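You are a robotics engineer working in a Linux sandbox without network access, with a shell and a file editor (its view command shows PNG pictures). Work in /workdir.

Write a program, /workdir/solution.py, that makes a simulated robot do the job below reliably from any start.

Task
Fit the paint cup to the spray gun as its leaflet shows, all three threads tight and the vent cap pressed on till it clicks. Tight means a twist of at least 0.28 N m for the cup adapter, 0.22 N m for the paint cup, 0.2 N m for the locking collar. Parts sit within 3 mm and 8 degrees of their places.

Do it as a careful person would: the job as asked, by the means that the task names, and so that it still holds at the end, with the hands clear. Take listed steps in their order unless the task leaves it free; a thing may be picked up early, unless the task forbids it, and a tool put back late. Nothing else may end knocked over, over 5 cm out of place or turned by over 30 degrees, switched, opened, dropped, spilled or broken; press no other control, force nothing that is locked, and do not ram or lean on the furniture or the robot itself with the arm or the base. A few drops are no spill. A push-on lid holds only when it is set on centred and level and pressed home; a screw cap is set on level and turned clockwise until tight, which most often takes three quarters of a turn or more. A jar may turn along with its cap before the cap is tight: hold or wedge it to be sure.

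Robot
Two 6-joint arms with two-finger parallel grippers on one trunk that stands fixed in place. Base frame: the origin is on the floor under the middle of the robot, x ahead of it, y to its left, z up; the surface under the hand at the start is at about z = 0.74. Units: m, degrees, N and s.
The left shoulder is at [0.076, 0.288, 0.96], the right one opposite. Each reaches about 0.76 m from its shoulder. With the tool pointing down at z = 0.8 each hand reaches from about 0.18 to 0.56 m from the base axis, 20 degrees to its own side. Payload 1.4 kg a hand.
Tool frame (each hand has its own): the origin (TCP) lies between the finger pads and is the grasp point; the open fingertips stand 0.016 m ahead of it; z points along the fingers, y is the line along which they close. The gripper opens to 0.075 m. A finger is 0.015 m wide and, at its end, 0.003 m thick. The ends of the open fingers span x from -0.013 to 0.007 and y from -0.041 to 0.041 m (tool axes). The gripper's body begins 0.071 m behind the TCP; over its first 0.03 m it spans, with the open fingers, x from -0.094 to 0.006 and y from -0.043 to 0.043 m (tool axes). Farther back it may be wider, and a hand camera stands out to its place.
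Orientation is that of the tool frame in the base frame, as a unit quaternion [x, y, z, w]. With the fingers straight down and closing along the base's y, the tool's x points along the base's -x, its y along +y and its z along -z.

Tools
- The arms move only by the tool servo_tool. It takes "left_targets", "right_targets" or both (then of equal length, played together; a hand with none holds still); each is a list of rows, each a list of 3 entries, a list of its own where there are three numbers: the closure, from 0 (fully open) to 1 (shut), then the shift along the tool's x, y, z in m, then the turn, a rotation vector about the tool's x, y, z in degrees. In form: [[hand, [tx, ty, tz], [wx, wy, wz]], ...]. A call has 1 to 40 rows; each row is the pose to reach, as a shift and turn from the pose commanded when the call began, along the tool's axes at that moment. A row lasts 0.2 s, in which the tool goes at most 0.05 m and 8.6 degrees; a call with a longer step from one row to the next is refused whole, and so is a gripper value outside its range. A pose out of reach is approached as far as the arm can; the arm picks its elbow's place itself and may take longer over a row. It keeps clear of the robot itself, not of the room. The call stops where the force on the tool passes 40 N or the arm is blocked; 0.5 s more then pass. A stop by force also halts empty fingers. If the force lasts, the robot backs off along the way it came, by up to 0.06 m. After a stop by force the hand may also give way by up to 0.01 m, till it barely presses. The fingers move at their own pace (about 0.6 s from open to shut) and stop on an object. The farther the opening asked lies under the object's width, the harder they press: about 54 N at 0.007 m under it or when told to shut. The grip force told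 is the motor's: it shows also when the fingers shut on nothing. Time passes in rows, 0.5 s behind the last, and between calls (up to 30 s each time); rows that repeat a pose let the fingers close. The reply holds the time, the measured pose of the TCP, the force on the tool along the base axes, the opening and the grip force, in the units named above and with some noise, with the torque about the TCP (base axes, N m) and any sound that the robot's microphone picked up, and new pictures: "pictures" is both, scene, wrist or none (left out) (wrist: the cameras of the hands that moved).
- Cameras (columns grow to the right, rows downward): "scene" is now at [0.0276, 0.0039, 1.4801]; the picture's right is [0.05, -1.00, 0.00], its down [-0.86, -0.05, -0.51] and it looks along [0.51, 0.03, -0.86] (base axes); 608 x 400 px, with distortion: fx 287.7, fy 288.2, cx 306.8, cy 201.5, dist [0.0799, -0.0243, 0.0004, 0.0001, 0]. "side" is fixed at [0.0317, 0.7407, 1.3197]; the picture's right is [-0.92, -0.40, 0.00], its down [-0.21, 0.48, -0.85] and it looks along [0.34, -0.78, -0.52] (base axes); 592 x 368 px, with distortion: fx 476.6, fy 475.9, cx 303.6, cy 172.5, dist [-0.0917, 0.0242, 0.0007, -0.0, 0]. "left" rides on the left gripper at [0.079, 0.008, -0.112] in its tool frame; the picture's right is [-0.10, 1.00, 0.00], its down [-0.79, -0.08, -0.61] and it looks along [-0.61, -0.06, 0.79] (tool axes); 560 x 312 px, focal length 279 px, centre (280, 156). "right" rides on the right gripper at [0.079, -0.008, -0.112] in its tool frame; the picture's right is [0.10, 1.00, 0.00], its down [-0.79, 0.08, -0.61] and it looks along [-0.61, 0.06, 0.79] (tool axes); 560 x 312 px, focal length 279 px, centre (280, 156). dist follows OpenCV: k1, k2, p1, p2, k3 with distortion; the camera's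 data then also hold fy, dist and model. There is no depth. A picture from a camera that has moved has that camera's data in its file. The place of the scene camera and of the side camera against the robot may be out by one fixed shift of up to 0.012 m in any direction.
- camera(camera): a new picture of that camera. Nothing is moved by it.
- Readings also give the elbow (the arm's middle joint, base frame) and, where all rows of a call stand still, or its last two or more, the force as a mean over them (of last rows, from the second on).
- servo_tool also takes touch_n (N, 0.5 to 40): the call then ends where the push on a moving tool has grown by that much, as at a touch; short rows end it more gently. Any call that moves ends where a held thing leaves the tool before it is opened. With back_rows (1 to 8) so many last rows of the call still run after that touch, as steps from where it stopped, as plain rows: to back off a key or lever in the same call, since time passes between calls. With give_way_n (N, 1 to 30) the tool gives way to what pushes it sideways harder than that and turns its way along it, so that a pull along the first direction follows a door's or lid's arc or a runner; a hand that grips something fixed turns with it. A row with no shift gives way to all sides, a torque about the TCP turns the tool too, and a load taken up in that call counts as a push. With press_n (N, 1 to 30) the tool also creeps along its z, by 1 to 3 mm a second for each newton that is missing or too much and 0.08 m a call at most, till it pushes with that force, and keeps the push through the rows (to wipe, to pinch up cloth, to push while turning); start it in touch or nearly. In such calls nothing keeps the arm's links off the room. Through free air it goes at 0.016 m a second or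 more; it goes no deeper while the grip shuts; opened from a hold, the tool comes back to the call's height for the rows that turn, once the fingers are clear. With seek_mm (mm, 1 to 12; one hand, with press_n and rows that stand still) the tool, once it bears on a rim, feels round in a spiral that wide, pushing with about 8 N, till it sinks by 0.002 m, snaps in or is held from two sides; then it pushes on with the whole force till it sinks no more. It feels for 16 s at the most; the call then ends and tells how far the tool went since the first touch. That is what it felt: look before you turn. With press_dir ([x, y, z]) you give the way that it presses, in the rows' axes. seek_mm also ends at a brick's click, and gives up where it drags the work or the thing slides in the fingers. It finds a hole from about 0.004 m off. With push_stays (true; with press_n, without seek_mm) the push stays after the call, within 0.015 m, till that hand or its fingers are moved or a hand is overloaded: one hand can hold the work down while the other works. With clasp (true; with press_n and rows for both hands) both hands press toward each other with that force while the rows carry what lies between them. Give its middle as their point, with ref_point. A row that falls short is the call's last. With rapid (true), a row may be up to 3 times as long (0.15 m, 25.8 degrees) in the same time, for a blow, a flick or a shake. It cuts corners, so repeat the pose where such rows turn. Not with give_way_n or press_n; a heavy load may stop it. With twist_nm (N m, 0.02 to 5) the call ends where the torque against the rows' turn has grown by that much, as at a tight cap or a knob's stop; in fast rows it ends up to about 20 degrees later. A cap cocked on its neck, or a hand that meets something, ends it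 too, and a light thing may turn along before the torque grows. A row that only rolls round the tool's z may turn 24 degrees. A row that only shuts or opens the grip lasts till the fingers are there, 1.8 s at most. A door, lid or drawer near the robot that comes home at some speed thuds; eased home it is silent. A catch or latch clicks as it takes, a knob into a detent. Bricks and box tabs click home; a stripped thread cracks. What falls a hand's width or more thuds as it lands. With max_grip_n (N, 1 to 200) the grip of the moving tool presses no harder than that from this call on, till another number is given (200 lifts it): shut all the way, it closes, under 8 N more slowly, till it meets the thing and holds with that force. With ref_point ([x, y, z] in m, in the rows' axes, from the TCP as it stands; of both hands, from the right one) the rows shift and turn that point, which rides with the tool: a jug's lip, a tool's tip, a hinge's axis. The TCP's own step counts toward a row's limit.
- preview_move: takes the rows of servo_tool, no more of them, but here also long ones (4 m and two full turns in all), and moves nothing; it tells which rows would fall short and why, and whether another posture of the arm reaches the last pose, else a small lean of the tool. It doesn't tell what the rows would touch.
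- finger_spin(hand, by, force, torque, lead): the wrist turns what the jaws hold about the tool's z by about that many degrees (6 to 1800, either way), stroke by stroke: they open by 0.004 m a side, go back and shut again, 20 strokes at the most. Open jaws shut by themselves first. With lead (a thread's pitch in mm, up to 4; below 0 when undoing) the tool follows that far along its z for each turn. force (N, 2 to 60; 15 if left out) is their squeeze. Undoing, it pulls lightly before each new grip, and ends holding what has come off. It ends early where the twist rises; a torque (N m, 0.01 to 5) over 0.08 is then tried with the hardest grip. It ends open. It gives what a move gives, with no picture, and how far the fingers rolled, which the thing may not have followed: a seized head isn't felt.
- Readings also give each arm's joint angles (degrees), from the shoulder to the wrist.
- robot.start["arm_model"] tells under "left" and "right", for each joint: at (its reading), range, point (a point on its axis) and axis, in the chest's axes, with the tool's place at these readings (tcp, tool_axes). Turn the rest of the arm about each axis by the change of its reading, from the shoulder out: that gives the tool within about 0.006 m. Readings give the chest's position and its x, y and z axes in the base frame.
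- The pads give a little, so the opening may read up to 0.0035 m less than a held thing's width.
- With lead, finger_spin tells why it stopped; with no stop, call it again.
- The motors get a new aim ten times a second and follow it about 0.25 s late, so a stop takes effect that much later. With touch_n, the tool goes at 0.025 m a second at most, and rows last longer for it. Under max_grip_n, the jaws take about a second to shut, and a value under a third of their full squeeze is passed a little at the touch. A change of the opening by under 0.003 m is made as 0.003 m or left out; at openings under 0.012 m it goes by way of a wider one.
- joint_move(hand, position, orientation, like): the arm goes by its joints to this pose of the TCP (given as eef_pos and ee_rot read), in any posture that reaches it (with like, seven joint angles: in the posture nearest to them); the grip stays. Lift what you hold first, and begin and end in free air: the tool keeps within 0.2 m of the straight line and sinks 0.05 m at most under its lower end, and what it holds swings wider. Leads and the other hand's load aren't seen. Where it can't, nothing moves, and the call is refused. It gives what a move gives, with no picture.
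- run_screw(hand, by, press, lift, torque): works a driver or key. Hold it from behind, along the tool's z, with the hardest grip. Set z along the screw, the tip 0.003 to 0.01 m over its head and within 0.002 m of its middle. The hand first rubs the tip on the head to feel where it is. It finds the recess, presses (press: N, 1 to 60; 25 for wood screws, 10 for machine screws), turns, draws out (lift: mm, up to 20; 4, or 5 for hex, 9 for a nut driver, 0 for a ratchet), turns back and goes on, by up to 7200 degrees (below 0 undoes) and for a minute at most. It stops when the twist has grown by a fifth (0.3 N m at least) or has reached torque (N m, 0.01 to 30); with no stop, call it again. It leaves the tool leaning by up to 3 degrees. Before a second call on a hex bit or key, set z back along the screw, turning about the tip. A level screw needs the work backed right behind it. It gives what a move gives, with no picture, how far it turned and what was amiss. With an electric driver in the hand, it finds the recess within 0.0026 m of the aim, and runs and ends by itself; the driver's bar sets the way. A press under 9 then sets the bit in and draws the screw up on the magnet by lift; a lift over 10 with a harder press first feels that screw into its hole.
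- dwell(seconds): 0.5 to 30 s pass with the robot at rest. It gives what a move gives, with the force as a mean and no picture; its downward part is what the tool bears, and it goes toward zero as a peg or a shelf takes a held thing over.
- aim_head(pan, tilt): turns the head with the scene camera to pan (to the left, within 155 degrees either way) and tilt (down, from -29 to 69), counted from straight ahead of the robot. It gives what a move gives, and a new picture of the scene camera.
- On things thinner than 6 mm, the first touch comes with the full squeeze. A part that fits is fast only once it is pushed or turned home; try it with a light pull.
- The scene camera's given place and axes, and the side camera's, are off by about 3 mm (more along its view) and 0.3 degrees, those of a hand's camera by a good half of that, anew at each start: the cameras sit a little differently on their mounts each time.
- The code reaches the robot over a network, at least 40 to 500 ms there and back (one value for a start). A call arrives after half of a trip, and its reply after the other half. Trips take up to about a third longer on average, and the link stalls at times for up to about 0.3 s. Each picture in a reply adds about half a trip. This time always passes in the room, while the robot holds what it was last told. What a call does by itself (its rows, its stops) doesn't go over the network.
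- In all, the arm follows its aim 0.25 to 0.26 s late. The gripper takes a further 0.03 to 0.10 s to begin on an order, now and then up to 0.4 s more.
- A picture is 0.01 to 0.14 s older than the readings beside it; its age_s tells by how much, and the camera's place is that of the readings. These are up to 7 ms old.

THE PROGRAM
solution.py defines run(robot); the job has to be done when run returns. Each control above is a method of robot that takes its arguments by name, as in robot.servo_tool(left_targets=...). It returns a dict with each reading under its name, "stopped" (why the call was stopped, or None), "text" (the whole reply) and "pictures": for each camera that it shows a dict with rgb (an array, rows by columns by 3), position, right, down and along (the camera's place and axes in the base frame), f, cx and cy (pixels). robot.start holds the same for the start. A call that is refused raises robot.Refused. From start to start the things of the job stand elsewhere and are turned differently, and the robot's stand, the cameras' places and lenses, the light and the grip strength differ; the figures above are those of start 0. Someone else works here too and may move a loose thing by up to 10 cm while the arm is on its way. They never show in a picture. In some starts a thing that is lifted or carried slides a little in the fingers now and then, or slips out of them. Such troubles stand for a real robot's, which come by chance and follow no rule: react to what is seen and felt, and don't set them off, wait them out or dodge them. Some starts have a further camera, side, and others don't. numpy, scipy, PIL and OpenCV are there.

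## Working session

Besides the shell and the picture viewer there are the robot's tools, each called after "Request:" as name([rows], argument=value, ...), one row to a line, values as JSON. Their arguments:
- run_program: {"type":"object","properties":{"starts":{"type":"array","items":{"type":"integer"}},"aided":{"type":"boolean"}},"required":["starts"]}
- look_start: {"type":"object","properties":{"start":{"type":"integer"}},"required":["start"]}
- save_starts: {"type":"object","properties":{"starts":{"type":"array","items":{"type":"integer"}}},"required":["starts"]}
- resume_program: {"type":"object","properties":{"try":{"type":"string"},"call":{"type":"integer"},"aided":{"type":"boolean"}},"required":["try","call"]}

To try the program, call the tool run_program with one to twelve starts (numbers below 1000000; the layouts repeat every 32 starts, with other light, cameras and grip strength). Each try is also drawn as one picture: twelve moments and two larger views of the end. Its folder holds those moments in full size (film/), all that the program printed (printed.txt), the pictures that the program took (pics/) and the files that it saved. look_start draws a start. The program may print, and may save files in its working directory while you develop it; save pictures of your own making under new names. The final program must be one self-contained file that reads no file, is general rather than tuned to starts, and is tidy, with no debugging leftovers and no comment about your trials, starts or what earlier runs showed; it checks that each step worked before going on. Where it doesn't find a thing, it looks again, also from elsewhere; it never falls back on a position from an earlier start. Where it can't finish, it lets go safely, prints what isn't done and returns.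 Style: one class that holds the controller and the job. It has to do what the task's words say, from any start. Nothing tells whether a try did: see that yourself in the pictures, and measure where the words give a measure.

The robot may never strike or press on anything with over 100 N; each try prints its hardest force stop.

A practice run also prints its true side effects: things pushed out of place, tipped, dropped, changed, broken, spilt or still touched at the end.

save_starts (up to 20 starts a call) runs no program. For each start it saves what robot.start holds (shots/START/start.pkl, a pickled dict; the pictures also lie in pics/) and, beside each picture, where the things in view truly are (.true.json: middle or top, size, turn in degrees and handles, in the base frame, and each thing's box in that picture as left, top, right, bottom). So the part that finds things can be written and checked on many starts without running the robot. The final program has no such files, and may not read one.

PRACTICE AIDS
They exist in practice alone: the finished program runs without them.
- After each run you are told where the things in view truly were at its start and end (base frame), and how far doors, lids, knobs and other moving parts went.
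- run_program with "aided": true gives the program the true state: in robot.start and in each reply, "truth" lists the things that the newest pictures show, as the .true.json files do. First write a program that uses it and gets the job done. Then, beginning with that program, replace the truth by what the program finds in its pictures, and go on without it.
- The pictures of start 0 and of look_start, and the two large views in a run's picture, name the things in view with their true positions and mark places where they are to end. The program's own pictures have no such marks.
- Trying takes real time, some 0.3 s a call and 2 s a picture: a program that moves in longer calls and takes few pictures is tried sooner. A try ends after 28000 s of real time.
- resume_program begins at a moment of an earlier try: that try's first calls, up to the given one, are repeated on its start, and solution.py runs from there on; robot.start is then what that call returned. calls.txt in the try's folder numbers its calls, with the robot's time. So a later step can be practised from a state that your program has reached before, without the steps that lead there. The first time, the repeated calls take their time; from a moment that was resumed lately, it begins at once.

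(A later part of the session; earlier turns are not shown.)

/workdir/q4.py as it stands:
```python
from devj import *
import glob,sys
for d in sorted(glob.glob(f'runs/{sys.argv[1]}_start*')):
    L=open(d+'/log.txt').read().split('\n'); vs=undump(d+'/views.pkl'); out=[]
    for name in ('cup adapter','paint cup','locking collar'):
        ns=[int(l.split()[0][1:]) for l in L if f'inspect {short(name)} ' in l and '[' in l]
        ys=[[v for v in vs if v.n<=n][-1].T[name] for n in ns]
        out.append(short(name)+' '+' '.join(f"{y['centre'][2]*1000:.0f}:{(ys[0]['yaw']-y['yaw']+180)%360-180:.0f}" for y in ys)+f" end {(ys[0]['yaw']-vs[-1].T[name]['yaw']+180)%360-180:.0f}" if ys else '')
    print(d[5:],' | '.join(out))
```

```bash
cd /workdir && cat parts.py det.py devj.py full.py
```

```text
from vis import *

# ---------------------------------------------------------------- the kit, in the leaflet's order
# Colours are ranges of hue (degrees), saturation and brightness.
ANY = (-999, 999)
RED, ORANGE = ((-15, 17), (0.4, 9), ANY), ((16, 33), (0.52, 9), ANY)
BRASS, YELLOW = ((27, 50), (0.6, 9), ANY), ((39, 62), (0.54, 9), ANY)
GREEN, BLUE = ((68, 150), (0.25, 9), ANY), ((205, 245), (0.3, 9), ANY)
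WHITE, GREY, BLACK = (ANY, (-9, 0.24), (0.45, 9)), (ANY, (-9, 0.2), (0.12, 0.78)), (ANY, (-9, 0.4), (-9, 0.36))
WOOD, STEEL = ((22, 48), (0.22, 0.62), (0.2, 9)), (ANY, (-9, 0.25), ANY)
PINCH = np.array([-0.001, 0.0, 0.010])
FINGER_CORNERS = np.array([[0.006, 0, 0.016], [-0.007, 0, 0.016], [0.007, 0, 0], [-0.02, 0, -0.003]])


def ways_to_pinch(shape, bands, lowest):
    """Grips on a part: the radius pinched, the fingers' angle to its axis, the level on that axis between
    the pads, how long the line of contact is, and whether the fingertips stay high enough to seat the part."""
    rows = []
    for number, (radius, low, high) in enumerate(bands):
        band, shut, opened = np.arange(low, high + 1e-6, 0.0005), *hand_balls(2 * radius + np.array([0.002, 0.012]))
        for pitch in range(-180, 180, 10 if number else 5):
            up = pointing(0, pitch)[2]
            least = lowest + ((PINCH - FINGER_CORNERS) @ up).max()
            for level in least + np.arange(-25, 15) * max(0.0015, (high - low) / (4 if number else 9)):
                x, _, z = (PINCH + (band - level)[:, None] * up).T
                contact = 0.0005 * ((x > -0.008) & (x < 0.006) & (z > -0.012) & (z < 0.0155)).sum()
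                thing = body(shape, PINCH - level * up, up)
                if contact >= 0.004 and all((distance(thing, balls) - HAND_BALLS[:, 3]).min() > room
                                            for balls, room in ((shut, 0), (opened, 0.003))):
                    rows.append((radius, pitch, level, contact, number == 0 and level >= least and abs(pitch) <= 90))
    return np.rec.fromrecords(rows, names="radius, pitch, level, contact, seats")


def part(colour, profile, seat, entry, bands, lowest, proud=0, twist=0.0, turns=0, clicks=False):
    """Lengths in mm. The part's foot is `seat` over the inlet's boss when home, `entry` where it meets its mate,
    and `proud` of its seat before it is screwed or pressed. Bands to pinch are radius, from and to; these and
    the `lowest` the fingertips may go count from the foot."""
    shape = solid(profile, colour)
    return Record(shape=shape, seat=seat / 1000, entry=(entry - seat) / 1000, proud=proud / 1000, twist=twist,
                  turns=turns, clicks=clicks, grips=ways_to_pinch(shape, np.array(bands) / 1000, lowest / 1000))


BOSS = solid([(0, -11), (10.8, -11), (10.8, 0), (0, 0)], RED)
SPIGOT = solid([(3.4, 0), (6, 0), (6, 14.6), (4.8, 16), (3.4, 16)], STEEL)
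PARTS = {
    "sealing ring": part(GREEN, [(6.1, 0), (10.9, 0), (10.9, 8), (6.1, 8)],
                         seat=0, entry=16, bands=[(10.9, 0, 8)], lowest=1.2),
    "cup adapter": part(BRASS, [(6.3, 0), (13.4, 0), (13.4, 14), (9.3, 14), (9.3, 26), (6.3, 26)],
                        seat=8, entry=16, bands=[(13.4, 0, 14), (9.3, 14, 26)], lowest=2, proud=3, twist=0.28, turns=3),
    "plug filter": part(ORANGE, [(0, 0), (4.9, 0), (6, 1.1), (6, 3.8), (6, 10), (6, 14), (6, 20.2), (6, 22.9),
                                 (4.9, 24), (0, 24)],
                        seat=22, entry=34, bands=[(6, 1, 23)], lowest=13),
    "paint cup": part(GREY, [(9.4, 0), (13.1, 0), (13.1, 12.3), (25.7, 22.3), (25.7, 62), (22.9, 62), (22.9, 22.6),
                             (9.4, 20)],
                      seat=22, entry=34, bands=[(25.7, 23, 62), (13.1, 0, 12)], lowest=26, proud=4, twist=0.22, turns=2),
    "cup liner": part(WHITE, [(0, 0), (20.7, 0), (22.7, 2), (22.7, 36), (26, 36), (26, 45), (20.1, 45), (20.1, 3),
                              (0, 3)],
                      seat=48, entry=80.3, bands=[(26, 36, 45), (22.7, 4, 35)], lowest=35),
    "paint strainer": part(YELLOW, [(16.7, 0), (19.8, 0), (19.8, 8.8), (25.9, 8.8), (25.9, 17), (16.7, 17)],
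                           seat=84.2, entry=93, bands=[(25.9, 8.8, 17)], lowest=8),
    "cup lid": part(BLUE, [(0, 0), (16.3, 0), (16.3, 6), (25.9, 6), (25.9, 9.8), (10.7, 9.8), (10.7, 20.5),
                           (5.5, 20.5), (5.5, 27.7), (4.6, 29), (0, 29)],
                    seat=95.2, entry=101.2, bands=[(10.7, 9.8, 20.5), (25.9, 6, 10)], lowest=11.5),
    "locking collar": part(BLACK, [(26.5, 0), (29.1, 0), (29.1, 37), (17.7, 37), (17.7, 32.5), (26.5, 32.5)],
                           seat=72.5, entry=105, bands=[(29.1, 0, 37)], lowest=4, proud=6, twist=0.2, turns=2),
    "vent cap": part(RED, [(5.8, 0), (9.9, 0), (9.9, 11.8), (8, 14), (0, 14), (0, 11), (5.8, 11)],
                     seat=115.7, entry=124.2, bands=[(9.9, 0, 12)], lowest=2, proud=3, clicks=True),
}
from parts import *
from slf import *

# ---------------------------------------------------------------- finding things on the table
TABLE_HEIGHT, BOARD_THICKNESS, INLET_OVER_BOARD = 0.74, 0.009, 0.114
BOARD_LOW, BOARD_HIGH = np.array([-0.15, -0.349]), np.array([0.11, 0.351])
GUN_BOXES = [((-12, -82, 73), (12, 25, 107)), ((-16, 10, 62), (16, 52, 104)), ((-12, -70, 0), (12, 24, 75)),
             ((-17, -75, 0), (17, -38, 30)), ((-42, -95, 0), (42, 60, 6))]
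FENCES = [((-999, 550, -999), (999, 999, 999)), ((-999, -999, -999), (999, -550, 999))]
SURE, LIKELY, POSSIBLE = 0.55, 0.38, 0.2
GRID_X, GRID_Y = np.arange(0.1, 0.85, 0.004), np.arange(-0.6, 0.66, 0.004)


def table_grid(height):
    return np.column_stack(combinations(GRID_X, GRID_Y, [height]))


def votes(views, points, layer, sights=None):
    """The mean, over the views that show them, of a picture layer's values at points."""
    total, weight = np.zeros(len(points)), np.full(len(points), 0.7)
    for view, seen in zip(views, sights or [in_sight(view, points) for view in views]):
        column, row = np.clip(np.round(project(view, points[seen])), 0, np.array(view.rgb.shape[1::-1]) - 1).astype(int).T
        nearness = 0.3 / np.maximum(np.linalg.norm(points[seen] - view.eye, axis=1), 0.2)
        total[seen] += nearness * layer(view)[row, column]
        weight[seen] += nearness
    return total / weight


def peaks(points, scores, radius, count):
    """The best separate spots of a map over the table's grid."""
    scores = cv2.GaussianBlur(scores.reshape(len(GRID_X), -1), (0, 0), 0.5 * radius / 0.004).ravel()
    found, least = [], 0.2 * scores.max()
    while len(found) < count and scores.max() > least:
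        found.append(points[scores.argmax()])
        scores[np.linalg.norm(points - found[-1], axis=1) < radius + 0.007] = 0
    return found


def best_views(thing, views, count):
    """The views that show most of a body, and from nearest."""
    around = middle(thing) + 0.7 * thing.shape.reach * np.r_[np.eye(3), -np.eye(3)[:2]]
    worth = np.array([in_sight(view, around).mean() ** 2 / np.linalg.norm(view.eye - around[0]) for view in views])
    return [views[i] for i in np.argsort(-worth)[:count] if worth[i] > 0.4]


def find_inlet(views):
    """The gun's inlet, near the middle of its red body, and how well the pictures bear it out."""
    points, found = table_grid(TABLE_HEIGHT + 0.1), []
    centre = peaks(points, votes(views, points, lambda view: colour_map(view, RED)), 0.04, 1)[0]
    for x, y in zip(*combinations([-0.02, 0, 0.02], [-0.03, -0.01, 0.01, 0.03])):
        things = [body(shape, centre + [x, y, 0.023]) for shape in (BOSS, SPIGOT)]
        near = best_views(things[1], views, 6)
        found.append((search(things, near, 0.016) if len(near) > 1 else 0.0, things, near))
    _, things, near = max(found, key=lambda one: one[0])
    seen = group(things, 0.003, 0.3)
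    fit([seen], near)
    return things[0], seen.support


def find_heading(views, inlet):
    """How the board is turned about the inlet: wood shows inside its rim and not outside."""
    share, headings = np.linspace(0, 1, 30)[:, None], np.radians(np.arange(-180, 180, 0.4))
    corners, contrast = np.array([[0, 0], [0, 1], [1, 1], [1, 0]]), 0
    rim = np.vstack([a + share * (b - a) for a, b in zip(corners, np.roll(corners, 1, axis=0))])
    for margin in (0.002, -0.002, 0.006, -0.006):
        flat = BOARD_LOW + margin + rim * (BOARD_HIGH - BOARD_LOW - 2 * margin)
        points = inlet.origin + np.c_[flat, np.full(len(flat), -INLET_OVER_BOARD)] @ about(2, -headings)
        wood = votes(views, points.reshape(-1, 3), lambda view: colour_map(view, WOOD))
        contrast = contrast + np.sign(margin) * wood.reshape(len(headings), -1).mean(1)
    return headings[contrast.argmax()]


def find_leaflet(points, foot):
    """A slab for the leaflet that leans behind the board, from the keypoints on it."""
    x, y, z = (points - foot).T
    points = points[(x > 0.12) & (x < 0.36) & (np.abs(y) < 0.4) & (z > 0.01) & (z < 0.3)] - foot
    terms, plane = np.c_[np.ones(len(points)), points[:, 1:]], np.array([0.14, 0.0, 0.5])
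    ends = np.array([-0.4, 0.4])
    if len(points) > 25:
        plane[0] += np.median(points[:, 0] - terms @ plane)
        for scale in np.geomspace(0.02, 0.003, 8):
            weight = 1 / (1 + ((points[:, 0] - terms @ plane) / scale) ** 2)
            plane = np.linalg.lstsq(terms * weight[:, None], points[:, 0] * weight, rcond=None)[0]
        ends = np.percentile(points[weight > 0.3, 1], [98, 2]) + [-0.42, 0.42]
    normal, sideways = unit(np.r_[1, -plane[1:]]), unit(np.array([plane[1], 1, 0]))
    return box((0, ends[0], -0.02), (0.05, ends[1], 0.3), foot + [plane[0], 0, 0],
               np.c_[normal, sideways, np.cross(normal, sideways)])


def rim_points(thing):
    """Points round a body's outer corners."""
    corners = thing.shape.corners[(thing.shape.normals[:, 0] > -0.5) & (thing.shape.corners[:, 0] > 0)]
    index, angle = combinations(np.arange(len(corners)), np.linspace(0, 2 * np.pi, 12, endpoint=False))
    local = np.c_[corners[index, :1] * np.c_[np.cos(angle), np.sin(angle)], corners[index, 1]]
    return thing.origin + local @ np.array([*across(thing.axis), thing.axis])


def height_over_ground(thing, board):
    """How far a body is over the board or, beside that, over the table."""
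    local = (rim_points(thing) - board.centre) @ board.axes
    beside = (np.abs(local[:, :2]) > board.half[:2] - 0.001).any(1)
    return (local[:, 2] - board.half[2] + BOARD_THICKNESS * beside).min()


def posed(shape, place, axis, board=None):
    """A body with its middle at a place; with a board, let down onto that or onto the table."""
    thing = body(shape, place - shape.middle * axis, axis)
    if board:
        thing.origin[2] -= height_over_ground(thing, board)
    return thing


def afloat(thing, board, tolerance):
    return 10 * max(0, abs(height_over_ground(thing, board)) - tolerance) if board else 0


def cone(axis, degrees, count):
    u, v = across(axis)
    return [rot(np.radians(degrees) * (np.cos(a) * u + np.sin(a) * v)) @ axis
            for a in np.linspace(0, 2 * np.pi, count, endpoint=False)]


def tilted(shape, *tilts):
    """Axes all round at these tilts, the closer together the bigger the part."""
    return [axis for tilt in tilts if tilt <= 90 or not shape.two_way
            for axis in cone(UP, tilt, 1 + int((8 + shape.reach / 0.0025) * np.sin(np.radians(tilt))))]


def try_axes(shape, place, axes, views, span, board, others):
    """Bodies near a place with each of these axes, the one that suits the views best first."""
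    found = [posed(shape, place, axis, board) for axis in axes]
    for thing in found:
        thing.score = search([thing], views, span, others) - afloat(thing, board, 0.006)
    return sorted(found, key=lambda thing: -thing.score)


def rating(thing, views, others):
    found = [response(thing, view, others, 1) for view in views]
    return sum(one[0].max() for one in found) / (sum(0.85 * one[1] + 0.15 * one[2] for one in found) + 10)


def settle_on(thing, views, board, others):
    """Refine a roughly placed body, and rate how well it suits the views."""
    for degrees in (0, 16, 9, 5):
        axes = cone(thing.axis, degrees, 6 if degrees else 1)
        near = try_axes(thing.shape, middle(thing), axes, views, 0.006, board, others)[0]
        thing = near if not degrees or near.score > thing.score else thing
    fit([group([thing], 0.003, 8)], views, (3, 2, 2, 1.5), others)
    overlap = max((-distance(other, rim_points(thing)).min() for other in others), default=0)
    thing.score = (rating(thing, views, others) - afloat(thing, board, 0.004) - 100 * max(0, overlap - 0.002)
                   + 0.015 * (thing.axis[2] - 1))
    return thing


def tinted(view, colour):
    """Per pixel, how much of a colour shows there on something that is not a plain surface."""
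    if "busy" not in view.maps:
        grey, patch = np.log(cv2.GaussianBlur(view.image.mean(2), (0, 0), 1.0) + 15), np.ones((11, 11))
        view.maps["busy"] = np.clip((cv2.dilate(grey, patch) - cv2.erode(grey, patch) - 0.06) / 0.15, 0, 1)
    return np.log1p(20 * cv2.dilate(cv2.blur(colour_map(view, colour) * view.maps["busy"], (3, 3)), np.ones((3, 3))))


def likely_spots(shape, views, blocks, others):
    """Free places on the table, those with most of a part's colour first."""
    board = blocks[0]
    points = table_grid(board.centre[2] + board.half[2] + 0.004)
    beside = (np.abs((points - board.centre) @ board.axes) - board.half)[:, :2].max(1)
    room = np.minimum.reduce([box_distance(block, points) for block in blocks[1:]] + [
        np.linalg.norm((points - middle(other))[:, :2], axis=1) - 0.8 * other.shape.radius for other in others])
    free = (beside < 0.14) & (room > 0.6 * min(shape.radius, shape.middle))
    points[:, 2] += 0.8 * shape.middle - 0.004 - BOARD_THICKNESS * np.clip(0.5 + beside / 0.03, 0, 1)
    scores = np.zeros(len(points))
    scores[free] = votes(views, points[free], lambda view: tinted(view, shape.colour)) * (1 - 2 * np.maximum(beside[free], 0))
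    return peaks(points, scores, shape.radius, 70)


def find_part(shape, spots, views, board, others):
    """The best pose for a part near one of the spots: standing, leaning, lying or upside down; or None."""
    found, fallen = [], tilted(shape, 62, 90, 180)
    for axes, some in ((tilted(shape, 0, 18, 34, 120, 150) + fallen, spots[:1]), ([UP], spots[1:]),
                       (cone(UP, 24, 5), spots[1:40]), (fallen, spots[1:8]), (fallen, spots[8:30])):
        tried = []
        for spot in some:
            near = best_views(posed(shape, spot, UP), views, 3)
            ranked = try_axes(shape, spot, axes if len(near) > 1 else [], near, 0.007 + 0.5 * shape.reach, board, others)
            for low, high in ((0.7, 2), (-0.7, 0.7), (-2, -0.7)):
                tried += [thing for thing in ranked if low < thing.axis[2] <= high][:2]
        for thing in sorted(tried, key=lambda thing: -thing.score)[:5]:
            near = best_views(thing, views, 5)
            found += [settle_on(thing, near, board, others)] if len(near) > 1 else []
        if any(thing.score > SURE for thing in found):
            break
    return max(found, key=lambda thing: thing.score, default=None)
from job import *
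import pickle, os, json, copy, time, traceback
from PIL import Image
np.set_printoptions(precision=1,suppress=True,linewidth=200)
def truth_body(name,t,axis=UP):
    sh=PARTS[name].shape; return body(sh,np.array(t['centre'])-sh.middle*np.array(axis),axis)
def leaflet_block(t):
    x,y,z=t['centre']; ax=about(2,np.radians(t['yaw']+90)); foot=np.array([x,y,0.74])-ax@[0.0965,0,0]
    return box((0,-0.21,0),(0.05,0.21,0.3),foot,ax@about(1,np.radians(27)))
def draw(view,things,nudge=0,size=240,others=(),half=None,at=None):
    t=things[0]; at=middle(t) if at is None else at; c=project(view,at+nudge); half=(half or t.shape.reach*1.15)*view.focal/max(0.05,(at-view.eye)@view.axes[:,2])*(1+0.25*np.linalg.norm((c-view.centre)/view.focal)); s=size/2/half
    M=np.array([[-s,0,size/2+s*c[0]],[0,-s,size/2+s*c[1]]]) if view.camera in SIDE else np.array([[s,0,size/2-s*c[0]],[0,s,size/2-s*c[1]]])
    im=cv2.warpAffine(view.rgb,M,(size,size),flags=cv2.INTER_CUBIC); im=(255*(im/255.)**0.7).astype(np.uint8)
    for t in things:
        e=seen_outline(t,view,[o for o in list(things)+list(others) if o is not t]); uv=(project(view,t.origin+e.points+nudge))@M[:,:2].T+M[:,2]
        for p,r in zip(uv,e.rim): cv2.circle(im,(int(round(p[0]*8)),int(round(p[1]*8))),5,(255,0,255) if r else (0,255,255),-1,8,3)
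    return im
def sheet(ims,n=6,name='/workdir/tmp/m.png'):
    ims=list(ims)
    if not ims: return
    while len(ims)%n: ims.append(ims[0]*0)
    Image.fromarray(np.vstack([np.hstack(ims[i:i+n]) for i in range(0,len(ims),n)])).save(name)
SHAPES={'boss':BOSS,'spigot':SPIGOT,**{k:v.shape for k,v in PARTS.items()}}
class P(pickle.Pickler):
    def persistent_id(s,o):
        if isinstance(o,Record):
            for k,v in SHAPES.items():
                if o is v: return k
class U(pickle.Unpickler):
    def persistent_load(s,k): return SHAPES[k]
def dump(o,f):
    with open(f,'wb') as g: P(g).dump(o)
def undump(f):
    with open(f,'rb') as g: return U(g).load()
def revive(v):
    if isinstance(v.rgb,bytes): v.rgb=cv2.imdecode(np.frombuffer(v.rgb,np.uint8),1)
    v.image=cv2.GaussianBlur(v.rgb.astype(np.float32),(0,0),0.6); v.maps={}; return v
def short(k): return k.split()[-1]
NOISE=('left_','right_','clock','chest','head','left joints allow','right joints allow','hardest press','stops so far')
class Enough(Exception): pass
class Dev(SprayGunJob):
    cap,most,setbacks=2900,6,0
    def __init__(s,robot):
        super().__init__(robot); s.T={}; s.n=0; s.ims=[]; s.views=[]; s.calls=[]; s.f=open('log.txt','w'); s.truth(); s.name=None; s.t0=time.time()
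    def truth(s):
        for t in s.reply.get('truth',[]): s.T[t['name']]={**t,'n':s.n}
    def say(s,*a): print(f"[{s.n} {s.reply['clock']:.0f}]",*a,file=s.f,flush=True)
    def call(s,c,**k):
        r=super().call(c,**k); s.n+=1; s.truth(); s.calls.append((c,k,{a:b for a,b in r.items() if a not in('pictures','truth')},dict(s.aim)))
        t=[l for l in r['text'].split('\n') if l.strip() and not l.startswith(NOISE)]
        if t: s.say('   >',' | '.join(t)[:400])
        if r['clock']>s.cap or s.setbacks>s.most: raise Enough()
        return r
    def preview(s,rows):
        t=super().preview(rows); s.n+=1; s.calls.append(('preview',rows,dict(s.calls[-1][2] if s.calls else {}),dict(s.aim)))
        if 'short by' in t: s.say('   PREVIEW',' | '.join(l for l in t.split('\n') if l.strip() and not l.startswith(NOISE))[:300])
        return t
    def view(s,c,p):
        v=super().view(c,p); v.eye0=v.eye; v.n=s.n; w=copy.copy(v); w.stack=[copy.copy(t) for t in s.stack]; w.held={h:t and s.in_hand(h) for h,t in s.held.items()}; del w.image,w.maps; w.T=dict(s.T); w.name=s.name
        w.rgb=cv2.imencode('.png',v.rgb)[1].tobytes(); w.loose={k:body(t.shape,t.origin,t.axis) for k,t in s.loose.items()}; s.views.append(w); return v
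    def pic(s,im,text):
        cv2.putText(im,text,(2,12),0,0.42,(255,255,0)); s.ims.append(im)
    def off(s,name,t):
        if name not in s.T or 'spray gun' not in s.T: return ''
        return f"vs truth {((middle(t)-s.stack[0].origin)-(np.array(s.T[name]['centre'])-s.T['spray gun']['centre']-[0,0.017,0.046]))*1000} tilt {s.T[name]['tilt']} age {s.n-s.T[name]['n']}"
    def note(s,what,*a):
        if what=='inlet': s.say(what,a[0].origin*1000,'sup %.2f'%a[1],a[2],{h:np.degrees(e[:6]) for h,e in s.errors.items()})
        elif what=='spot':
            name,t,vs,near=a
            if t is None: return s.say('spot',short(name),'NONE',len(vs))
            s.say('close' if near else 'spot',short(name),'%.2f'%t.score,(middle(t)-s.stack[0].origin)*1000,'tilt %.0f'%degrees_between(t.axis,UP),s.off(name,t))
            if near:
                for v in vs: s.pic(draw(v,[t],size=200,half=t.shape.reach*1.4),f'{s.n} close {t.score:.2f}')
        elif what=='gone':
            if a[1]<0.4: s.say(what,short(a[0]),'%.2f'%a[1])
        elif what=='later':
            if a[2]>a[1]+0.5 or a[2]>3: s.say(what,short(a[0]),'%.1f %.1f'%a[1:])
        elif what=='plan':
            G,c,pc=a; name,h,w,ax,g=G.name,G.hand,G.way[0],G.axes,G.goal; s.say(what,short(name),h,'r %.0f pitch %d level %.1f contact %.1f play %.0f cost %.1f/%.1f'%(w.radius*1000,w.pitch,w.level*1000,w.contact*1000,G.play*1000,pc,c),'z',ax[:,2]*100,'' if g is None else f'GOAL {(middle(g)-s.stack[0].origin)*1000} {g.axis*100}')
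        elif what=='sight':
            sc,g,vs=a; s.say(what,'%.2f sup %.2f'%(sc,g.support),'moved',(g.pivot-g.first_pivot)*1000,'own',(g.pivot-vs[0].eye)*1000); s.pic(draw(vs[0],g.things[::-1],size=200,half=g.things[-1].shape.reach*1.4),f'{s.n} sight {sc:.2f}')
        elif what=='grip':
            h,t,own,w=a; o=s.in_hand(h); d=(middle(t)-middle(o))*1000; s.gripnote=f"own {t.score:.2f} {degrees_between(t.axis,o.axis):.0f} {np.linalg.norm(d):.1f}"
            if not w:
                s.say('grip',s.gripnote,s.off(s.held[h].name,t))
                if np.linalg.norm(d)>4 or degrees_between(t.axis,o.axis)>4: s.pic(draw(own,[t],size=200,half=t.shape.reach*1.4),f'{s.n} grip {t.score:.2f}')
        elif what=='line':
            name,gs,vs,h=a; t=gs[1].things[0]; side,ht,lean=s.offset(name,t)
            s.say(what,short(name),s.gripnote,'sup %.2f %.2f'%(gs[0].support,gs[1].support),'at',(side+ht*UP)*1000,'lean %.1f'%lean,'gun',np.degrees(s.stack[0].axis[:2]),s.off(name,t))
            for v in vs: s.pic(draw(v,gs[1].things+s.stack,size=200,at=gs[1].things[0].origin,half=max(0.025,gs[1].things[0].shape.reach*1.2)),f'{s.n} {short(name)}')
        elif what=='inspect':
            name,t,vs=a; sc=t.score; side,ht,lean=s.offset(name,t)
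            s.say(what,short(name),'%.2f'%sc,'at',(side+ht*UP)*1000,'lean %.1f'%lean,'gun',np.degrees(s.stack[0].axis[:2]),s.off(name,t))
            for v in vs: s.pic(draw(v,[t]+s.stack,size=200,half=max(0.025,t.shape.reach*1.3)),f'{s.n} insp {sc:.2f}')
        elif what=='turning': p=a[0]; s.say(what,p.hand,'pitch',p.pitch,'level %.1f'%(p.level*1000),'arc',p.arc)
        else: s.say(what,*a); s.setbacks+=what=='SETBACK'
    def show(s,h,tag=''):
        p,R=s.read_pose(h); r=s.reply; x=''
        if s.held[h]: x=(s.in_hand(h).origin-s.seat(s.held[h].name).origin)*1000
        s.say(tag,'part',x,'tcp',s.pose(h)[0]*1000,'lag',(p-s.aim[h][0])*1000,'F',r[h+'_ft_force'],'T',r[h+'_torque'],'w',r[h+'_grip_width'],r[h+'_finger_force'])
    def fit_part(s,name):
        s.name=name; s.checkpoint(); s.say('====',name,'real %.0f'%(time.time()-s.t0)); return super().fit_part(name)
    def checkpoint(s,**extra):
        dump(({k:v for k,v in vars(s).items() if k not in('robot','reply','ims','views','calls','f','t0')},extra),f'cp{s.n}.pkl')
    def restore(s,f):
        d,extra=undump(f); vars(s).update(d); return extra
    def close(s):
        dump(s.views,'views.pkl'); pickle.dump(s.calls,open('calls.pkl','wb'))
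        for i in range(0,len(s.ims),35): sheet(s.ims[i:i+35],7,f'sheet{i//35}.png')
    def go(s,f=None):
        try: (f or s.run)()
        except Enough: s.say('CAPPED'); print('capped')
        except BaseException: s.say('CRASH',traceback.format_exc()); raise
        finally: s.say('END real %.0f'%(time.time()-s.t0)); s.close()
from devj import *
def run(robot):
    Dev(robot).go()
```

```bash
cd /workdir && cat geo.py slf.py; cat b.sh build.sh; python q4.py 025
```

```text
import re
from contextlib import suppress
from types import SimpleNamespace as Record

import cv2
import numpy as np
from scipy.spatial.transform import Rotation

UP = np.array([0.0, 0.0, 1.0])
SIDE = {"left": 1, "right": -1}
OTHER = {"left": "right", "right": "left"}
OPEN = 0.075
JOINTS = [0, 1, 3, 4, 5, 6]
JOINT_LOW = np.radians([-148, -88, 2, -88, 2, -118])
JOINT_HIGH = np.radians([173, 118, 175, 88, 178, 118])
SHOULDER_OUT, UPPER_ARM, FOREARM, WRIST = 0.02, 0.264, np.array([0.245, 0.0, 0.06]), 0.074
TCP_FROM_WRIST = np.array([0.044, 0.0, 0.1663])
LEVEL_TOOL = np.array([[0.0, 0.0, 1.0], [0.0, 1.0, 0.0], [-1.0, 0.0, 0.0]])


# ---------------------------------------------------------------- geometry

def unit(v):
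    return v / (np.linalg.norm(v, axis=-1, keepdims=True) + 1e-12)


def across(axis):
    """Two unit vectors at right angles to the axis and to each other."""
    u = unit(np.cross([0.0, 1.0, 0.0] if abs(axis[1]) < 0.9 else [1.0, 0.0, 0.0], axis))
    return u, np.cross(axis, u)


def rot(vector):
    return Rotation.from_rotvec(vector).as_matrix()


def log(matrix):
    return Rotation.from_matrix(matrix).as_rotvec()


def swing(a, b):
    """The rotation vector that takes direction a to direction b the shortest way."""
    normal = np.cross(a, b)
    return unit(normal) * np.arctan2(np.linalg.norm(normal), a @ b)


def degrees_between(a, b):
    return np.degrees(np.linalg.norm(swing(a, b)) if a @ b > -0.9999 else np.pi)


def about(index, angle):
    """Rotation matrices about one of the base axes, for any array of angles."""
    cos, sin = np.cos(angle), np.sin(angle)
    matrix = np.zeros(np.shape(angle) + (3, 3))
    i, j = (index + 1) % 3, (index + 2) % 3
    matrix[..., index, index] = 1
    matrix[..., i, i], matrix[..., i, j], matrix[..., j, i], matrix[..., j, j] = cos, -sin, sin, cos
    return matrix


def pointing(yaw, tilt, roll=0.0):
    """Tool axes with the fingers tilted from straight down toward a heading (degrees)."""
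    yaw, tilt, roll = np.radians(np.broadcast_arrays(yaw, tilt, roll))
    return about(2, yaw) @ about(1, np.pi - tilt) @ about(2, roll)


def combinations(*values):
    return [grid.ravel() for grid in np.meshgrid(*values, indexing="ij")]


def box(low, high, origin=np.zeros(3), axes=np.eye(3)):
    low, high = np.array(low), np.array(high)
    return Record(centre=origin + axes @ (low + high) / 2, half=(high - low) / 2, axes=axes)


def box_distance(block, points):
    beyond = np.abs((points - block.centre) @ block.axes) - block.half
    return np.linalg.norm(np.maximum(beyond, 0), axis=-1) + np.minimum(beyond.max(-1), 0)


def segment_distance(a, b, points):
    share = np.clip(((points - a) * (b - a)).sum(-1) / ((b - a) ** 2).sum(-1), 0, 1)
    return np.linalg.norm(points - a - share[..., None] * (b - a), axis=-1)


# ---------------------------------------------------------------- the arms

def arm_base(side):
    return np.array([0.06, 0.3 * side, 0.96])


def forward(side, q):
    """TCP, tool axes, joint places and joint axes for joint angles (any batch)."""
    yaw = about(2, -side * q[..., 0])
    upper = yaw @ about(1, q[..., 1])
    fore = upper @ about(1, q[..., 2] - np.pi / 2)
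    wrist = fore @ about(1, q[..., 3])
    bent = wrist @ about(2, side * (q[..., 4] - np.pi / 2))
    axes = bent @ about(0, -side * q[..., 5]) @ LEVEL_TOOL
    shoulder = arm_base(side) + SHOULDER_OUT * yaw[..., 0]
    elbow = shoulder + UPPER_ARM * upper[..., 2]
    knuckle = elbow + fore @ FOREARM
    centre = knuckle + WRIST * wrist[..., 0]
    places = np.stack([arm_base(side) + 0 * elbow, shoulder, elbow, knuckle, centre, centre], -2)
    hinges = np.stack([-side * yaw[..., 2], yaw[..., 1], yaw[..., 1], yaw[..., 1], side * wrist[..., 2],
                       -side * bent[..., 0]], -2)
    return centre + axes @ TCP_FROM_WRIST, axes, places, hinges


def inverse(side, place, axes):
    """Joint angles for tool poses (any batch); beyond the arm's length the elbow reads zero."""
    centre = place - axes @ TCP_FROM_WRIST - arm_base(side)
    yaw = np.arctan2(centre[..., 1], centre[..., 0])
    local = about(2, -yaw) @ axes @ LEVEL_TOOL.T
    pitch = np.arctan2(-local[..., 2, 0], local[..., 0, 0])
    bend = np.arcsin(np.clip(local[..., 1, 0], -1, 1))
    roll = np.arctan2(-local[..., 1, 2], local[..., 1, 1])
    out = np.hypot(centre[..., 0], centre[..., 1]) - SHOULDER_OUT - WRIST * np.cos(pitch)
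    height = centre[..., 2] + WRIST * np.sin(pitch)
    length, crook = np.linalg.norm(FOREARM), np.arctan2(FOREARM[2], FOREARM[0])
    cos = (out ** 2 + height ** 2 - UPPER_ARM ** 2 - length ** 2) / (2 * UPPER_ARM * length)
    fold = np.arccos(np.clip(cos, -1, 1))
    lean = np.arctan2(out, height) - np.arctan2(length * np.sin(fold), UPPER_ARM + length * np.cos(fold))
    elbow = np.where(cos < 1, fold + crook, 0.0)
    return np.stack([-side * yaw, lean, elbow, pitch - lean - elbow + np.pi / 2, np.pi / 2 + side * bend,
                     -side * roll], -1)


def finger_back(z):
    return np.interp(z, [-0.053, -0.038, -0.025, -0.003, 0.016], [-0.095, -0.06, -0.04, -0.02, -0.007])


def finger_thickness(z):
    return np.interp(z, [-0.05, -0.018, 0.0, 0.016], [0.024, 0.009, 0.005, 0.003])


def make_hand_balls():
    """Balls that cover a hand: rows of x, y, z, radius in tool axes, and the share of the opening added to y."""
    rows = []
    for z in (0.0145, 0.0105, 0.006, 0.001, -0.005, -0.012, -0.02, -0.029, -0.039, -0.05):
        radius = finger_thickness(z) / 2
        front, back = (0.005 if z > 0.012 else 0.007) - radius, finger_back(z) + radius
        for x in np.linspace(back, front, 2 + int((front - back) / (2.6 * radius))):
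            rows += [(x, side * radius, z, radius, side / 2) for side in (-1, 1)]
    for x in np.linspace(-0.088, -0.004, 5):
        rows += [(x, y, -0.074, 0.015, 0) for y in np.linspace(-0.049, 0.049, 5)]
    rows += [(x, 0, -0.12, 0.009, 0) for x in (0.0, 0.02, 0.04, 0.06)] + [(0.082, 0, -0.118, 0.024, 0)]
    rows += [(-0.044, 0, z, 0.035, 0) for z in (-0.105, -0.135, -0.166)]
    return np.array(rows)


HAND_BALLS = make_hand_balls()
LINK_SHARES = np.array([[0, 0, 0, 1, 1, 0], [0, 0, 0, 1, 0, 0], [0, 0, 1, 4, 0, 0], [0, 0, 2, 3, 0, 0],
                        [0, 0, 3, 2, 0, 0], [0, 0, 4, 1, 0, 0], [0, 0, 1, 0, 0, 0]], float)
BALL_RADII = np.r_[HAND_BALLS[:, 3], np.full(len(LINK_SHARES), 0.045)]
FINGERTIPS = np.r_[HAND_BALLS[:, 2] > 0, np.zeros(len(LINK_SHARES), bool)]


def hand_balls(width):
    return HAND_BALLS[:, :3] + np.multiply.outer(width, np.outer(HAND_BALLS[:, 4], [0, 1, 0]))


def arm_balls(side, q, width):
    """Centres of the balls that cover a hand and its forearm."""
    place, axes, joints, _ = forward(side, q)
    hand = place[..., None, :] + hand_balls(width) @ np.swapaxes(axes, -1, -2)
    return np.concatenate([hand, LINK_SHARES / LINK_SHARES.sum(1, keepdims=True) @ joints], -2)
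from vis import *

# ---------------------------------------------------------------- what the readings are out by
# An arm's error model: six joint offsets, the camera's turn and shift on its mount,
# the give of four joints under gravity, and a shift of the whole arm.
ERROR_SPREAD = np.r_[np.radians([0.5, 0.7, 0.7, 3, 3, 3, 0.2, 0.2, 0.2]), [0.0015] * 3,
                     np.radians([0.02, 0.02, 0.1, 0.2]), [0.003] * 3]
JOINT_GIVE = np.radians([0, 0.06, 0.03, 0.28, 1.0, 0])
LINK_WEIGHTS = 9.81 * np.array([1.5, 1.0, 0.4, 0.4, 0.8])
ZEROED_AT = np.radians([0, 28, 92, 62, 90, 0])


def gravity_torques(side, q):
    _, axes, places, hinges = forward(side, q)
    centres = np.r_[(places[1:4] + places[2:5]) / 2, [places[5], places[5] + 0.04 * axes[:, 2]]]
    moments = [LINK_WEIGHTS[j - 1:] @ (centres[j - 1:] - places[j]) for j in range(1, 6)]
    return np.r_[0, (np.cross(moments, -UP) * hinges[1:]).sum(1)]


def joint_errors(side, q, errors):
    return errors[:6] + (JOINT_GIVE + np.r_[0, errors[12:16], 0]) * gravity_torques(side, q)


def arm_shift(side, errors):
    return forward(side, ZEROED_AT)[0] - forward(side, ZEROED_AT + errors[:6])[0] + errors[16:]


def corrected(side, q, errors, place, axes):
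    """The true pose of a frame on the hand that is read at this place with these axes."""
    read_place, read_axes = forward(side, q)[:2]
    true_place, true_axes = forward(side, q + joint_errors(side, q, errors))[:2]
    turn = true_axes @ read_axes.T
    return true_place + turn @ (place - read_place) + arm_shift(side, errors), turn @ axes


def place_camera(view, errors):
    """Set a hand camera's true pose; returns how that pose changes with the error model."""
    side = SIDE[view.camera]
    _, tool, places, hinges = forward(side, view.q + joint_errors(side, view.q, errors))
    eye, axes = corrected(side, view.q, errors, view.read_eye, view.read_axes)
    view.eye, view.axes = eye + tool @ errors[9:12], axes @ rot(errors[6:9])
    change = np.zeros((6, len(errors)))
    change[:3, :6], change[3:, :6] = np.cross(hinges, view.eye - places).T, hinges.T
    change[3:, 6:9], change[:3, 9:12], change[:3, 16:] = view.axes, tool, np.eye(3)
    change[:, 12:16] = change[:, 1:5] * gravity_torques(side, view.q)[1:5]
    home, _, places, hinges = forward(side, ZEROED_AT + errors[:6])
    change[:3, :6] -= np.cross(hinges, home - places).T
    return change


def matched_rays(views):
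    """Pairs of rays to the same keypoint: the two views, the two rays and the keypoint's blur."""
    sift, found = cv2.SIFT_create(contrastThreshold=0.015, enable_precise_upscale=True), []
    for view in views:
        keys, words = sift.detectAndCompute(cv2.cvtColor(view.rgb, cv2.COLOR_RGB2GRAY), past_hands(view))
        if len(keys) < 10:
            found.append(None)
            continue
        pixels = np.array([key.pt for key in keys])
        rays = unit(np.c_[(pixels - view.centre) / view.focal, np.ones(len(keys))])
        found.append((np.sqrt(words / words.sum(1, keepdims=True)), rays, np.array([key.size for key in keys])))
    rows = []
    for a, b in zip(*np.triu_indices(len(views), 1)):
        if found[a] and found[b]:
            likeness = found[a][0] @ found[b][0].T
            i, j = np.arange(len(likeness)), likeness.argmax(1)
            second = np.partition(likeness, -2, axis=1)[:, -2]
            sure = (likeness.argmax(0)[j] == i) & (1 - likeness[i, j] < 0.64 * (1 - second))
            i, j = i[sure], j[sure]
            rows.append(np.c_[np.full(len(i), a), np.full(len(i), b), found[a][1][i], found[b][1][j],
                              np.hypot(1, np.hypot(found[a][2][i], found[b][2][j]) / 8)])
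    rows = np.vstack(rows)
    return rows[:, 0].astype(int), rows[:, 1].astype(int), rows[:, 2:5], rows[:, 5:8], rows[:, 8]


def past_hands(view):
    """Mask of a picture without the hands in it."""
    height, width = view.rgb.shape[:2]
    pixels = np.column_stack(combinations(np.arange(2, width, 4), np.arange(2, height, 4)))
    rays = np.c_[(pixels - view.centre) / view.focal, np.ones(len(pixels))] @ view.axes.T
    free = in_sight(view, view.eye + 0.3 * rays).reshape(width // 4, -1).T.astype(np.uint8)
    return cv2.erode(cv2.resize(free, (width, height), interpolation=cv2.INTER_NEAREST), np.ones((9, 9)))


def calibrate(views):
    """Both arms' error models, such that the rays to every keypoint meet; and the points where they do."""
    a, b, ray_a, ray_b, blur = matched_rays(views)
    errors, prior = np.zeros((2, len(ERROR_SPREAD))), np.tile(ERROR_SPREAD, 2) ** -2.0
    arms = [list(SIDE).index(view.camera) for view in views]
    for step in range(30):
        change = np.zeros((len(views), 6) + errors.shape)
        for k, (view, arm) in enumerate(zip(views, arms)):
            change[k, :, arm] = place_camera(view, errors[arm])
        change = change.reshape(len(views), 6, -1)
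        eyes, axes = np.array([view.eye for view in views]), np.array([view.axes for view in views])
        da, db = np.einsum("nij,nj->ni", axes[a], ray_a), np.einsum("nij,nj->ni", axes[b], ray_b)
        base = eyes[b] - eyes[a]
        normal, ga, gb = np.cross(da, db), np.cross(db, base), np.cross(base, da)
        size = np.sqrt((ga ** 2).sum(1) + (gb ** 2).sum(1)) + 1e-9
        miss = (base * normal).sum(1) / size
        share = (miss / size)[:, None]
        by_base = normal - share * (np.cross(ga, db) + np.cross(da, gb))
        by_a, by_b = np.cross(da, ga - share * np.cross(gb, base)), np.cross(db, gb - share * np.cross(base, ga))
        pixels = views[0].focal / blur
        slope = (np.einsum("ni,nij->nj", np.c_[-by_base, by_a], change[a])
                 + np.einsum("ni,nij->nj", np.c_[by_base, by_b], change[b])) * (pixels / size)[:, None]
        miss, scale = miss * pixels, max(0.3, 15 * 0.75 ** step)
        weight = 0.3 / scale ** 2 / (1 + (miss / scale) ** 2) ** (1 if step < 8 else 2)
        errors -= np.linalg.solve((slope.T * weight) @ slope + np.diag(prior),
                                  slope.T @ (weight * miss) + prior * errors.ravel()).reshape(2, -1)
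    ranges = (np.cross(base, db) * normal).sum(1) / ((normal ** 2).sum(1) + 1e-12)
    good = (np.abs(miss) < 0.6) & (ranges > 0.05) & (np.linalg.norm(normal, axis=1) > 0.12)
    return dict(zip(SIDE, errors)), (eyes[a] + ranges[:, None] * da)[good]
#!/bin/bash
cd /workdir; ./build.sh geo.py vis.py slf.py parts.py $( [ -f det.py ] && echo det.py ) job.py devj.py "$@"
#!/bin/bash
# usage: build.sh a.py b.py ... -> solution.py
cat "$@" | grep -v '^from \(kin\|cal\|lib\|vis\|tools\|geo\|job\|parts\|world\|det\|slf\|devj\) import' > /workdir/solution.py
python3 -m py_compile /workdir/solution.py
025_start225 adapter 887:0 884:28 end 33 | cup 920:0 916:3 end 6 | collar 960:0 954:2 end 2
025_start226 adapter 887:0 884:27 end 32 | cup 920:0 916:4 end 6 | collar 960:0 954:2 end 2
025_start227 adapter 887:0 884:17 end 26 | cup 920:0 916:7 end 10 | collar 960:0 954:3 end 3
025_start230 adapter 887:0 884:30 end 35 | cup 920:0 916:5 end 6 | collar 960:0 954:2 end 2
025_start231 adapter 887:0 884:30 end 36 | cup 920:0 916:4 end 6 | collar 960:0 954:2 end 2
025_start232 adapter 887:0 884:25 end 30 | cup 920:0 916:3 end 5 | collar 960:0 954:2 end 2
025_start234 adapter 887:0 884:31 end 38 | cup 920:0 916:6 end 8 | collar 960:0 954:2 end 2
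025_start235 adapter 887:0 884:24 end 28 | cup 920:0 916:3 end 5 | collar 960:0 954:2 end 2
025_start237 adapter 887:0 884:33 end 38 | cup 920:0 916:4 end 6 | collar 960:0 954:3 end 2
025_start238 adapter 869:0 end 0 |  | 
025_start240 adapter 887:0 884:23 end 23 |  | 
025_start250 adapter 887:0 884:29 end 33 | cup 920:0 916:4 end 5 | collar 960:0 954:2 end 2
```

```bash
cd /workdir && cat t14.py t11.py t12.py ex11.py; cat lg.sh sm.sh; ls runs | tail -30
```

```text
from t12 import *
def at(run,cp,n=None):
    j=SprayGunJob(R()); d,_=undump(f'runs/{run}/cp{cp}.pkl'); vars(j).update(d); j.note=lambda *a:None
    if n: j.loose=dict([v for v in undump(f'runs/{run}/views.pkl') if v.n>=n][0].loose)
    return j
if __name__=='__main__':
    for run,cp,n,k in (('023_start26',836,845,'vent cap'),('023_start26',836,None,'vent cap'),('023_start9',289,296,'plug filter'),('023_start9',289,302,'plug filter')):
        j=at(run,cp,n); t=j.loose[k]; print(run,n,middle(t)*1000,t.axis*100,'h %.1f'%(height_over_ground(t,j.board)*1000),'inlet',j.stack[0].origin*1000,[ (h,arm_shift(SIDE[h],j.errors[h])*1000) for h in SIDE])
        why(j,k,j.obstacles(but=k)); g=PARTS[k].grips
        c=j.grip_costs(g,j.grounded(t),TIGHT_PLAY,j.obstacles(but=k)); print('finite',np.isfinite(c).sum((1,2)),c.min()); print(chain(j,k))
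from d7 import *
from tools import load
class R:
    def __init__(s): s.start=load(0)
def offline(run):
    vs,inlet,blocks,ref,T,e=scene(run); j=SprayGunJob(R()); j.errors=e; j.note=lambda *a:None
    pts=undump(f'runs/{run}/points.pkl') if os.path.exists(f'runs/{run}/points.pkl') else calibrate(vs)[1]
    j.map_room(inlet,0.0,pts); j.loose=dict(ref)
    for k,t in j.loose.items():
        if T[k]['tilt']==0: j.loose[k]=posed(t.shape,middle(t),UP,j.board)
    return j
def chain(j,k):
    s=short(k)[:3]
    try:
        for _ in range(4):
            N=[]; j.note=lambda *a:N.append(a); g=j.plan_grip(k,True); s+=f" {g.hand[0]}{g.way.pitch[0]}{'' if g.radius==PARTS[k].grips.radius[0] else '*'}{'t' if g.play<0.01 else ''}c{N[0][3]:.0f}/{N[0][2]:.0f}"
            if g.goal is None: break
            j.loose[k]=g.goal; s+='>U' if g.goal.axis[2]>0.5 else '>L'
    except NoWay as e: s+=' NOWAY'
    return s
if __name__=='__main__':
  for run in [r for r in RUNS if len(sys.argv)<3 or str(int(r[9:])%32) in sys.argv[2:]][int(sys.argv[1])::2]:
    j=offline(run); out=[]; t0=time.time()
    late=[]
    for k,kit in PARTS.items():
        c=j.grip_costs(kit.grips,j.grounded(j.loose[k]),PICK_PLAY,j.obstacles_at(k)); c0=j.grip_costs(kit.grips,j.grounded(j.loose[k]),PICK_PLAY,j.obstacles(but=k))
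        if c.min()>2: late.append(f'{short(k)}:{c.min():.1f}/{c0.min():.1f}')
    for k in PARTS:
        s=chain(j,k)
        if PARTS[k].twist: p=j.plan_turning(k); s+=f' [{p.hand[0]}{p.pitch}/{p.arc:.0f}]'
        del j.loose[k]; j.stack.append(j.seat(k)); out.append(s)
    print(run[9:],int(run[9:])%32,late,'|'.join(out),'%.0fs'%(time.time()-t0),flush=True)
from t11 import *
def why(j,k,things,thing=None):
    grips=PARTS[k].grips; thing=thing or j.grounded(j.loose[k]); row,bearing=combinations(np.arange(len(grips)),np.arange(0,360,5.))
    places,axes=poses_round(thing,bearing,grips.pitch[row],grips.level[row]); lean=np.degrees(np.arcsin(np.abs(axes[:,2,1])))
    for hand in SIDE:
        q=j.solve(hand,places,axes); sl=j.slack(hand,q); i=np.flatnonzero((sl>0)&(axes[:,2,2]<0)&(lean<70))
        if not len(i): print('   ',hand,'unreachable'); continue
        for play in (0.02,0.008):
            balls=j.balls(hand,q[i],np.minimum(2*grips.radius[row[i]]+play,OPEN)); gaps=j.room_distance(balls,things)-BALL_RADII
            tips,rest=gaps[:,FINGERTIPS].min(1),gaps[:,~FINGERTIPS].min(1); m=np.minimum(tips+0.0035,rest); b=m.argmax(); w=gaps[b].argmin()
            print('   ',hand,play,len(i),'ok',((tips>0.0005)&(rest>0.004)).sum(),'best tips %.1f rest %.1f'%(tips[b]*1000,rest[b]*1000),'pitch',grips.pitch[row[i[b]]],'contact %.1f'%(grips.contact[row[i[b]]]*1000),'lean %.0f slack %.0f'%(lean[i[b]],sl[i[b]]),'z',axes[i[b]][:,2]*100,'ball',w,(balls[b,w]-j.stack[0].origin)*1000)
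if __name__=='__main__':
  for run,k in (('020_start101','paint cup'),('020_start105','plug filter'),('020_start108','cup liner'),('021_start146','vent cap'),('021_start149','paint strainer'),('021_start154','vent cap'),('020_start111','sealing ring'),('021_start157','cup lid')):
    j=offline(run); t=j.loose[k]; print(run,k,(middle(t)-j.stack[0].origin)*1000,t.axis*100,'gun',j.stack[0].origin*1000,'h %.1f'%(height_over_ground(t,j.board)*1000),'leaflet %.1f'%(box_distance(j.blocks[1],rim_points(t)).min()*1000))
    why(j,k,j.obstacles(but=k))
from devj import *
class X(Dev):
    def tighten(s,plan,wanted):
        h=plan.hand; s.take_hold(plan,FULL_GRIP,0.0); tw=0
        for i in range(60):
            s.swivel(h,-1.5); tw=s.twist(h,3); s.look(h)
            s.say('X cmd %.1f tw %.2f'%(plan.arc-s.room_to_turn(plan),tw),[s.T[k]['yaw'] for k in ('cup adapter','paint cup','spray gun')],s.n-s.T['cup adapter']['n'],s.n-s.T['paint cup']['n'])
            if tw>0.9: break
        raise Enough()
def run(robot):
    j=X(robot); j.restore('/workdir/runs/023_start31/cp111.pkl'); j.aim={h:j.read_pose(h) for h in SIDE}; j.closure={h:1-j.width(h)/OPEN for h in SIDE}
    def f():
        j.stack.append(j.seat('cup adapter')); del j.loose['cup adapter']; j.withdraw('left'); j.fit_part('paint cup')
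    j.go(f)
#!/bin/bash
# compact log: lg.sh run [from] [to] [width]
awk -v a=${2:-0} -v b=${3:-99999} '{n=substr($1,2)+0; if(n>=a&&n<=b) print}' runs/$1/log.txt | sed -E 's/ tcp \[[^]]*\]//; s/ +/ /g; s/\[ /[/g; s/, / /g; s/; the commanded pose is now the measured one//; s/ age 0//; s/ part lag/ lag/' | cut -c1-${4:-190}
#!/bin/bash
# summary of a run without the small steps
./lg.sh $1 ${2:-0} ${3:-9999} 220 | grep -v "hover\|sink\|shut\|torque grew" | awk '{ if ($3=="dab") { printf "d"; nl=1 } else if ($3=="turn") { printf " t%s:%s", $4,$6; nl=1 } else if ($3=="snug") { printf " snug%s:%s", substr($4,1,1),$6; nl=1 } else if ($3=="tight") { printf " T%s:%s", $4,$6; nl=1 } else if ($3=="press") { printf " p%s", $4; nl=1 } else { if (nl) print ""; nl=0; print substr($0,1,'${4:-150}') } }'; echo
022_start17
022_start2
022_start31
022_start4
022_start7
023_start0
023_start12
023_start15
023_start18
023_start21
023_start23
023_start26
023_start29
023_start31
023_start4
023_start5
023_start9
024_start31
025_start225
025_start226
025_start227
025_start230
025_start231
025_start232
025_start234
025_start235
025_start237
025_start238
025_start240
025_start250
```

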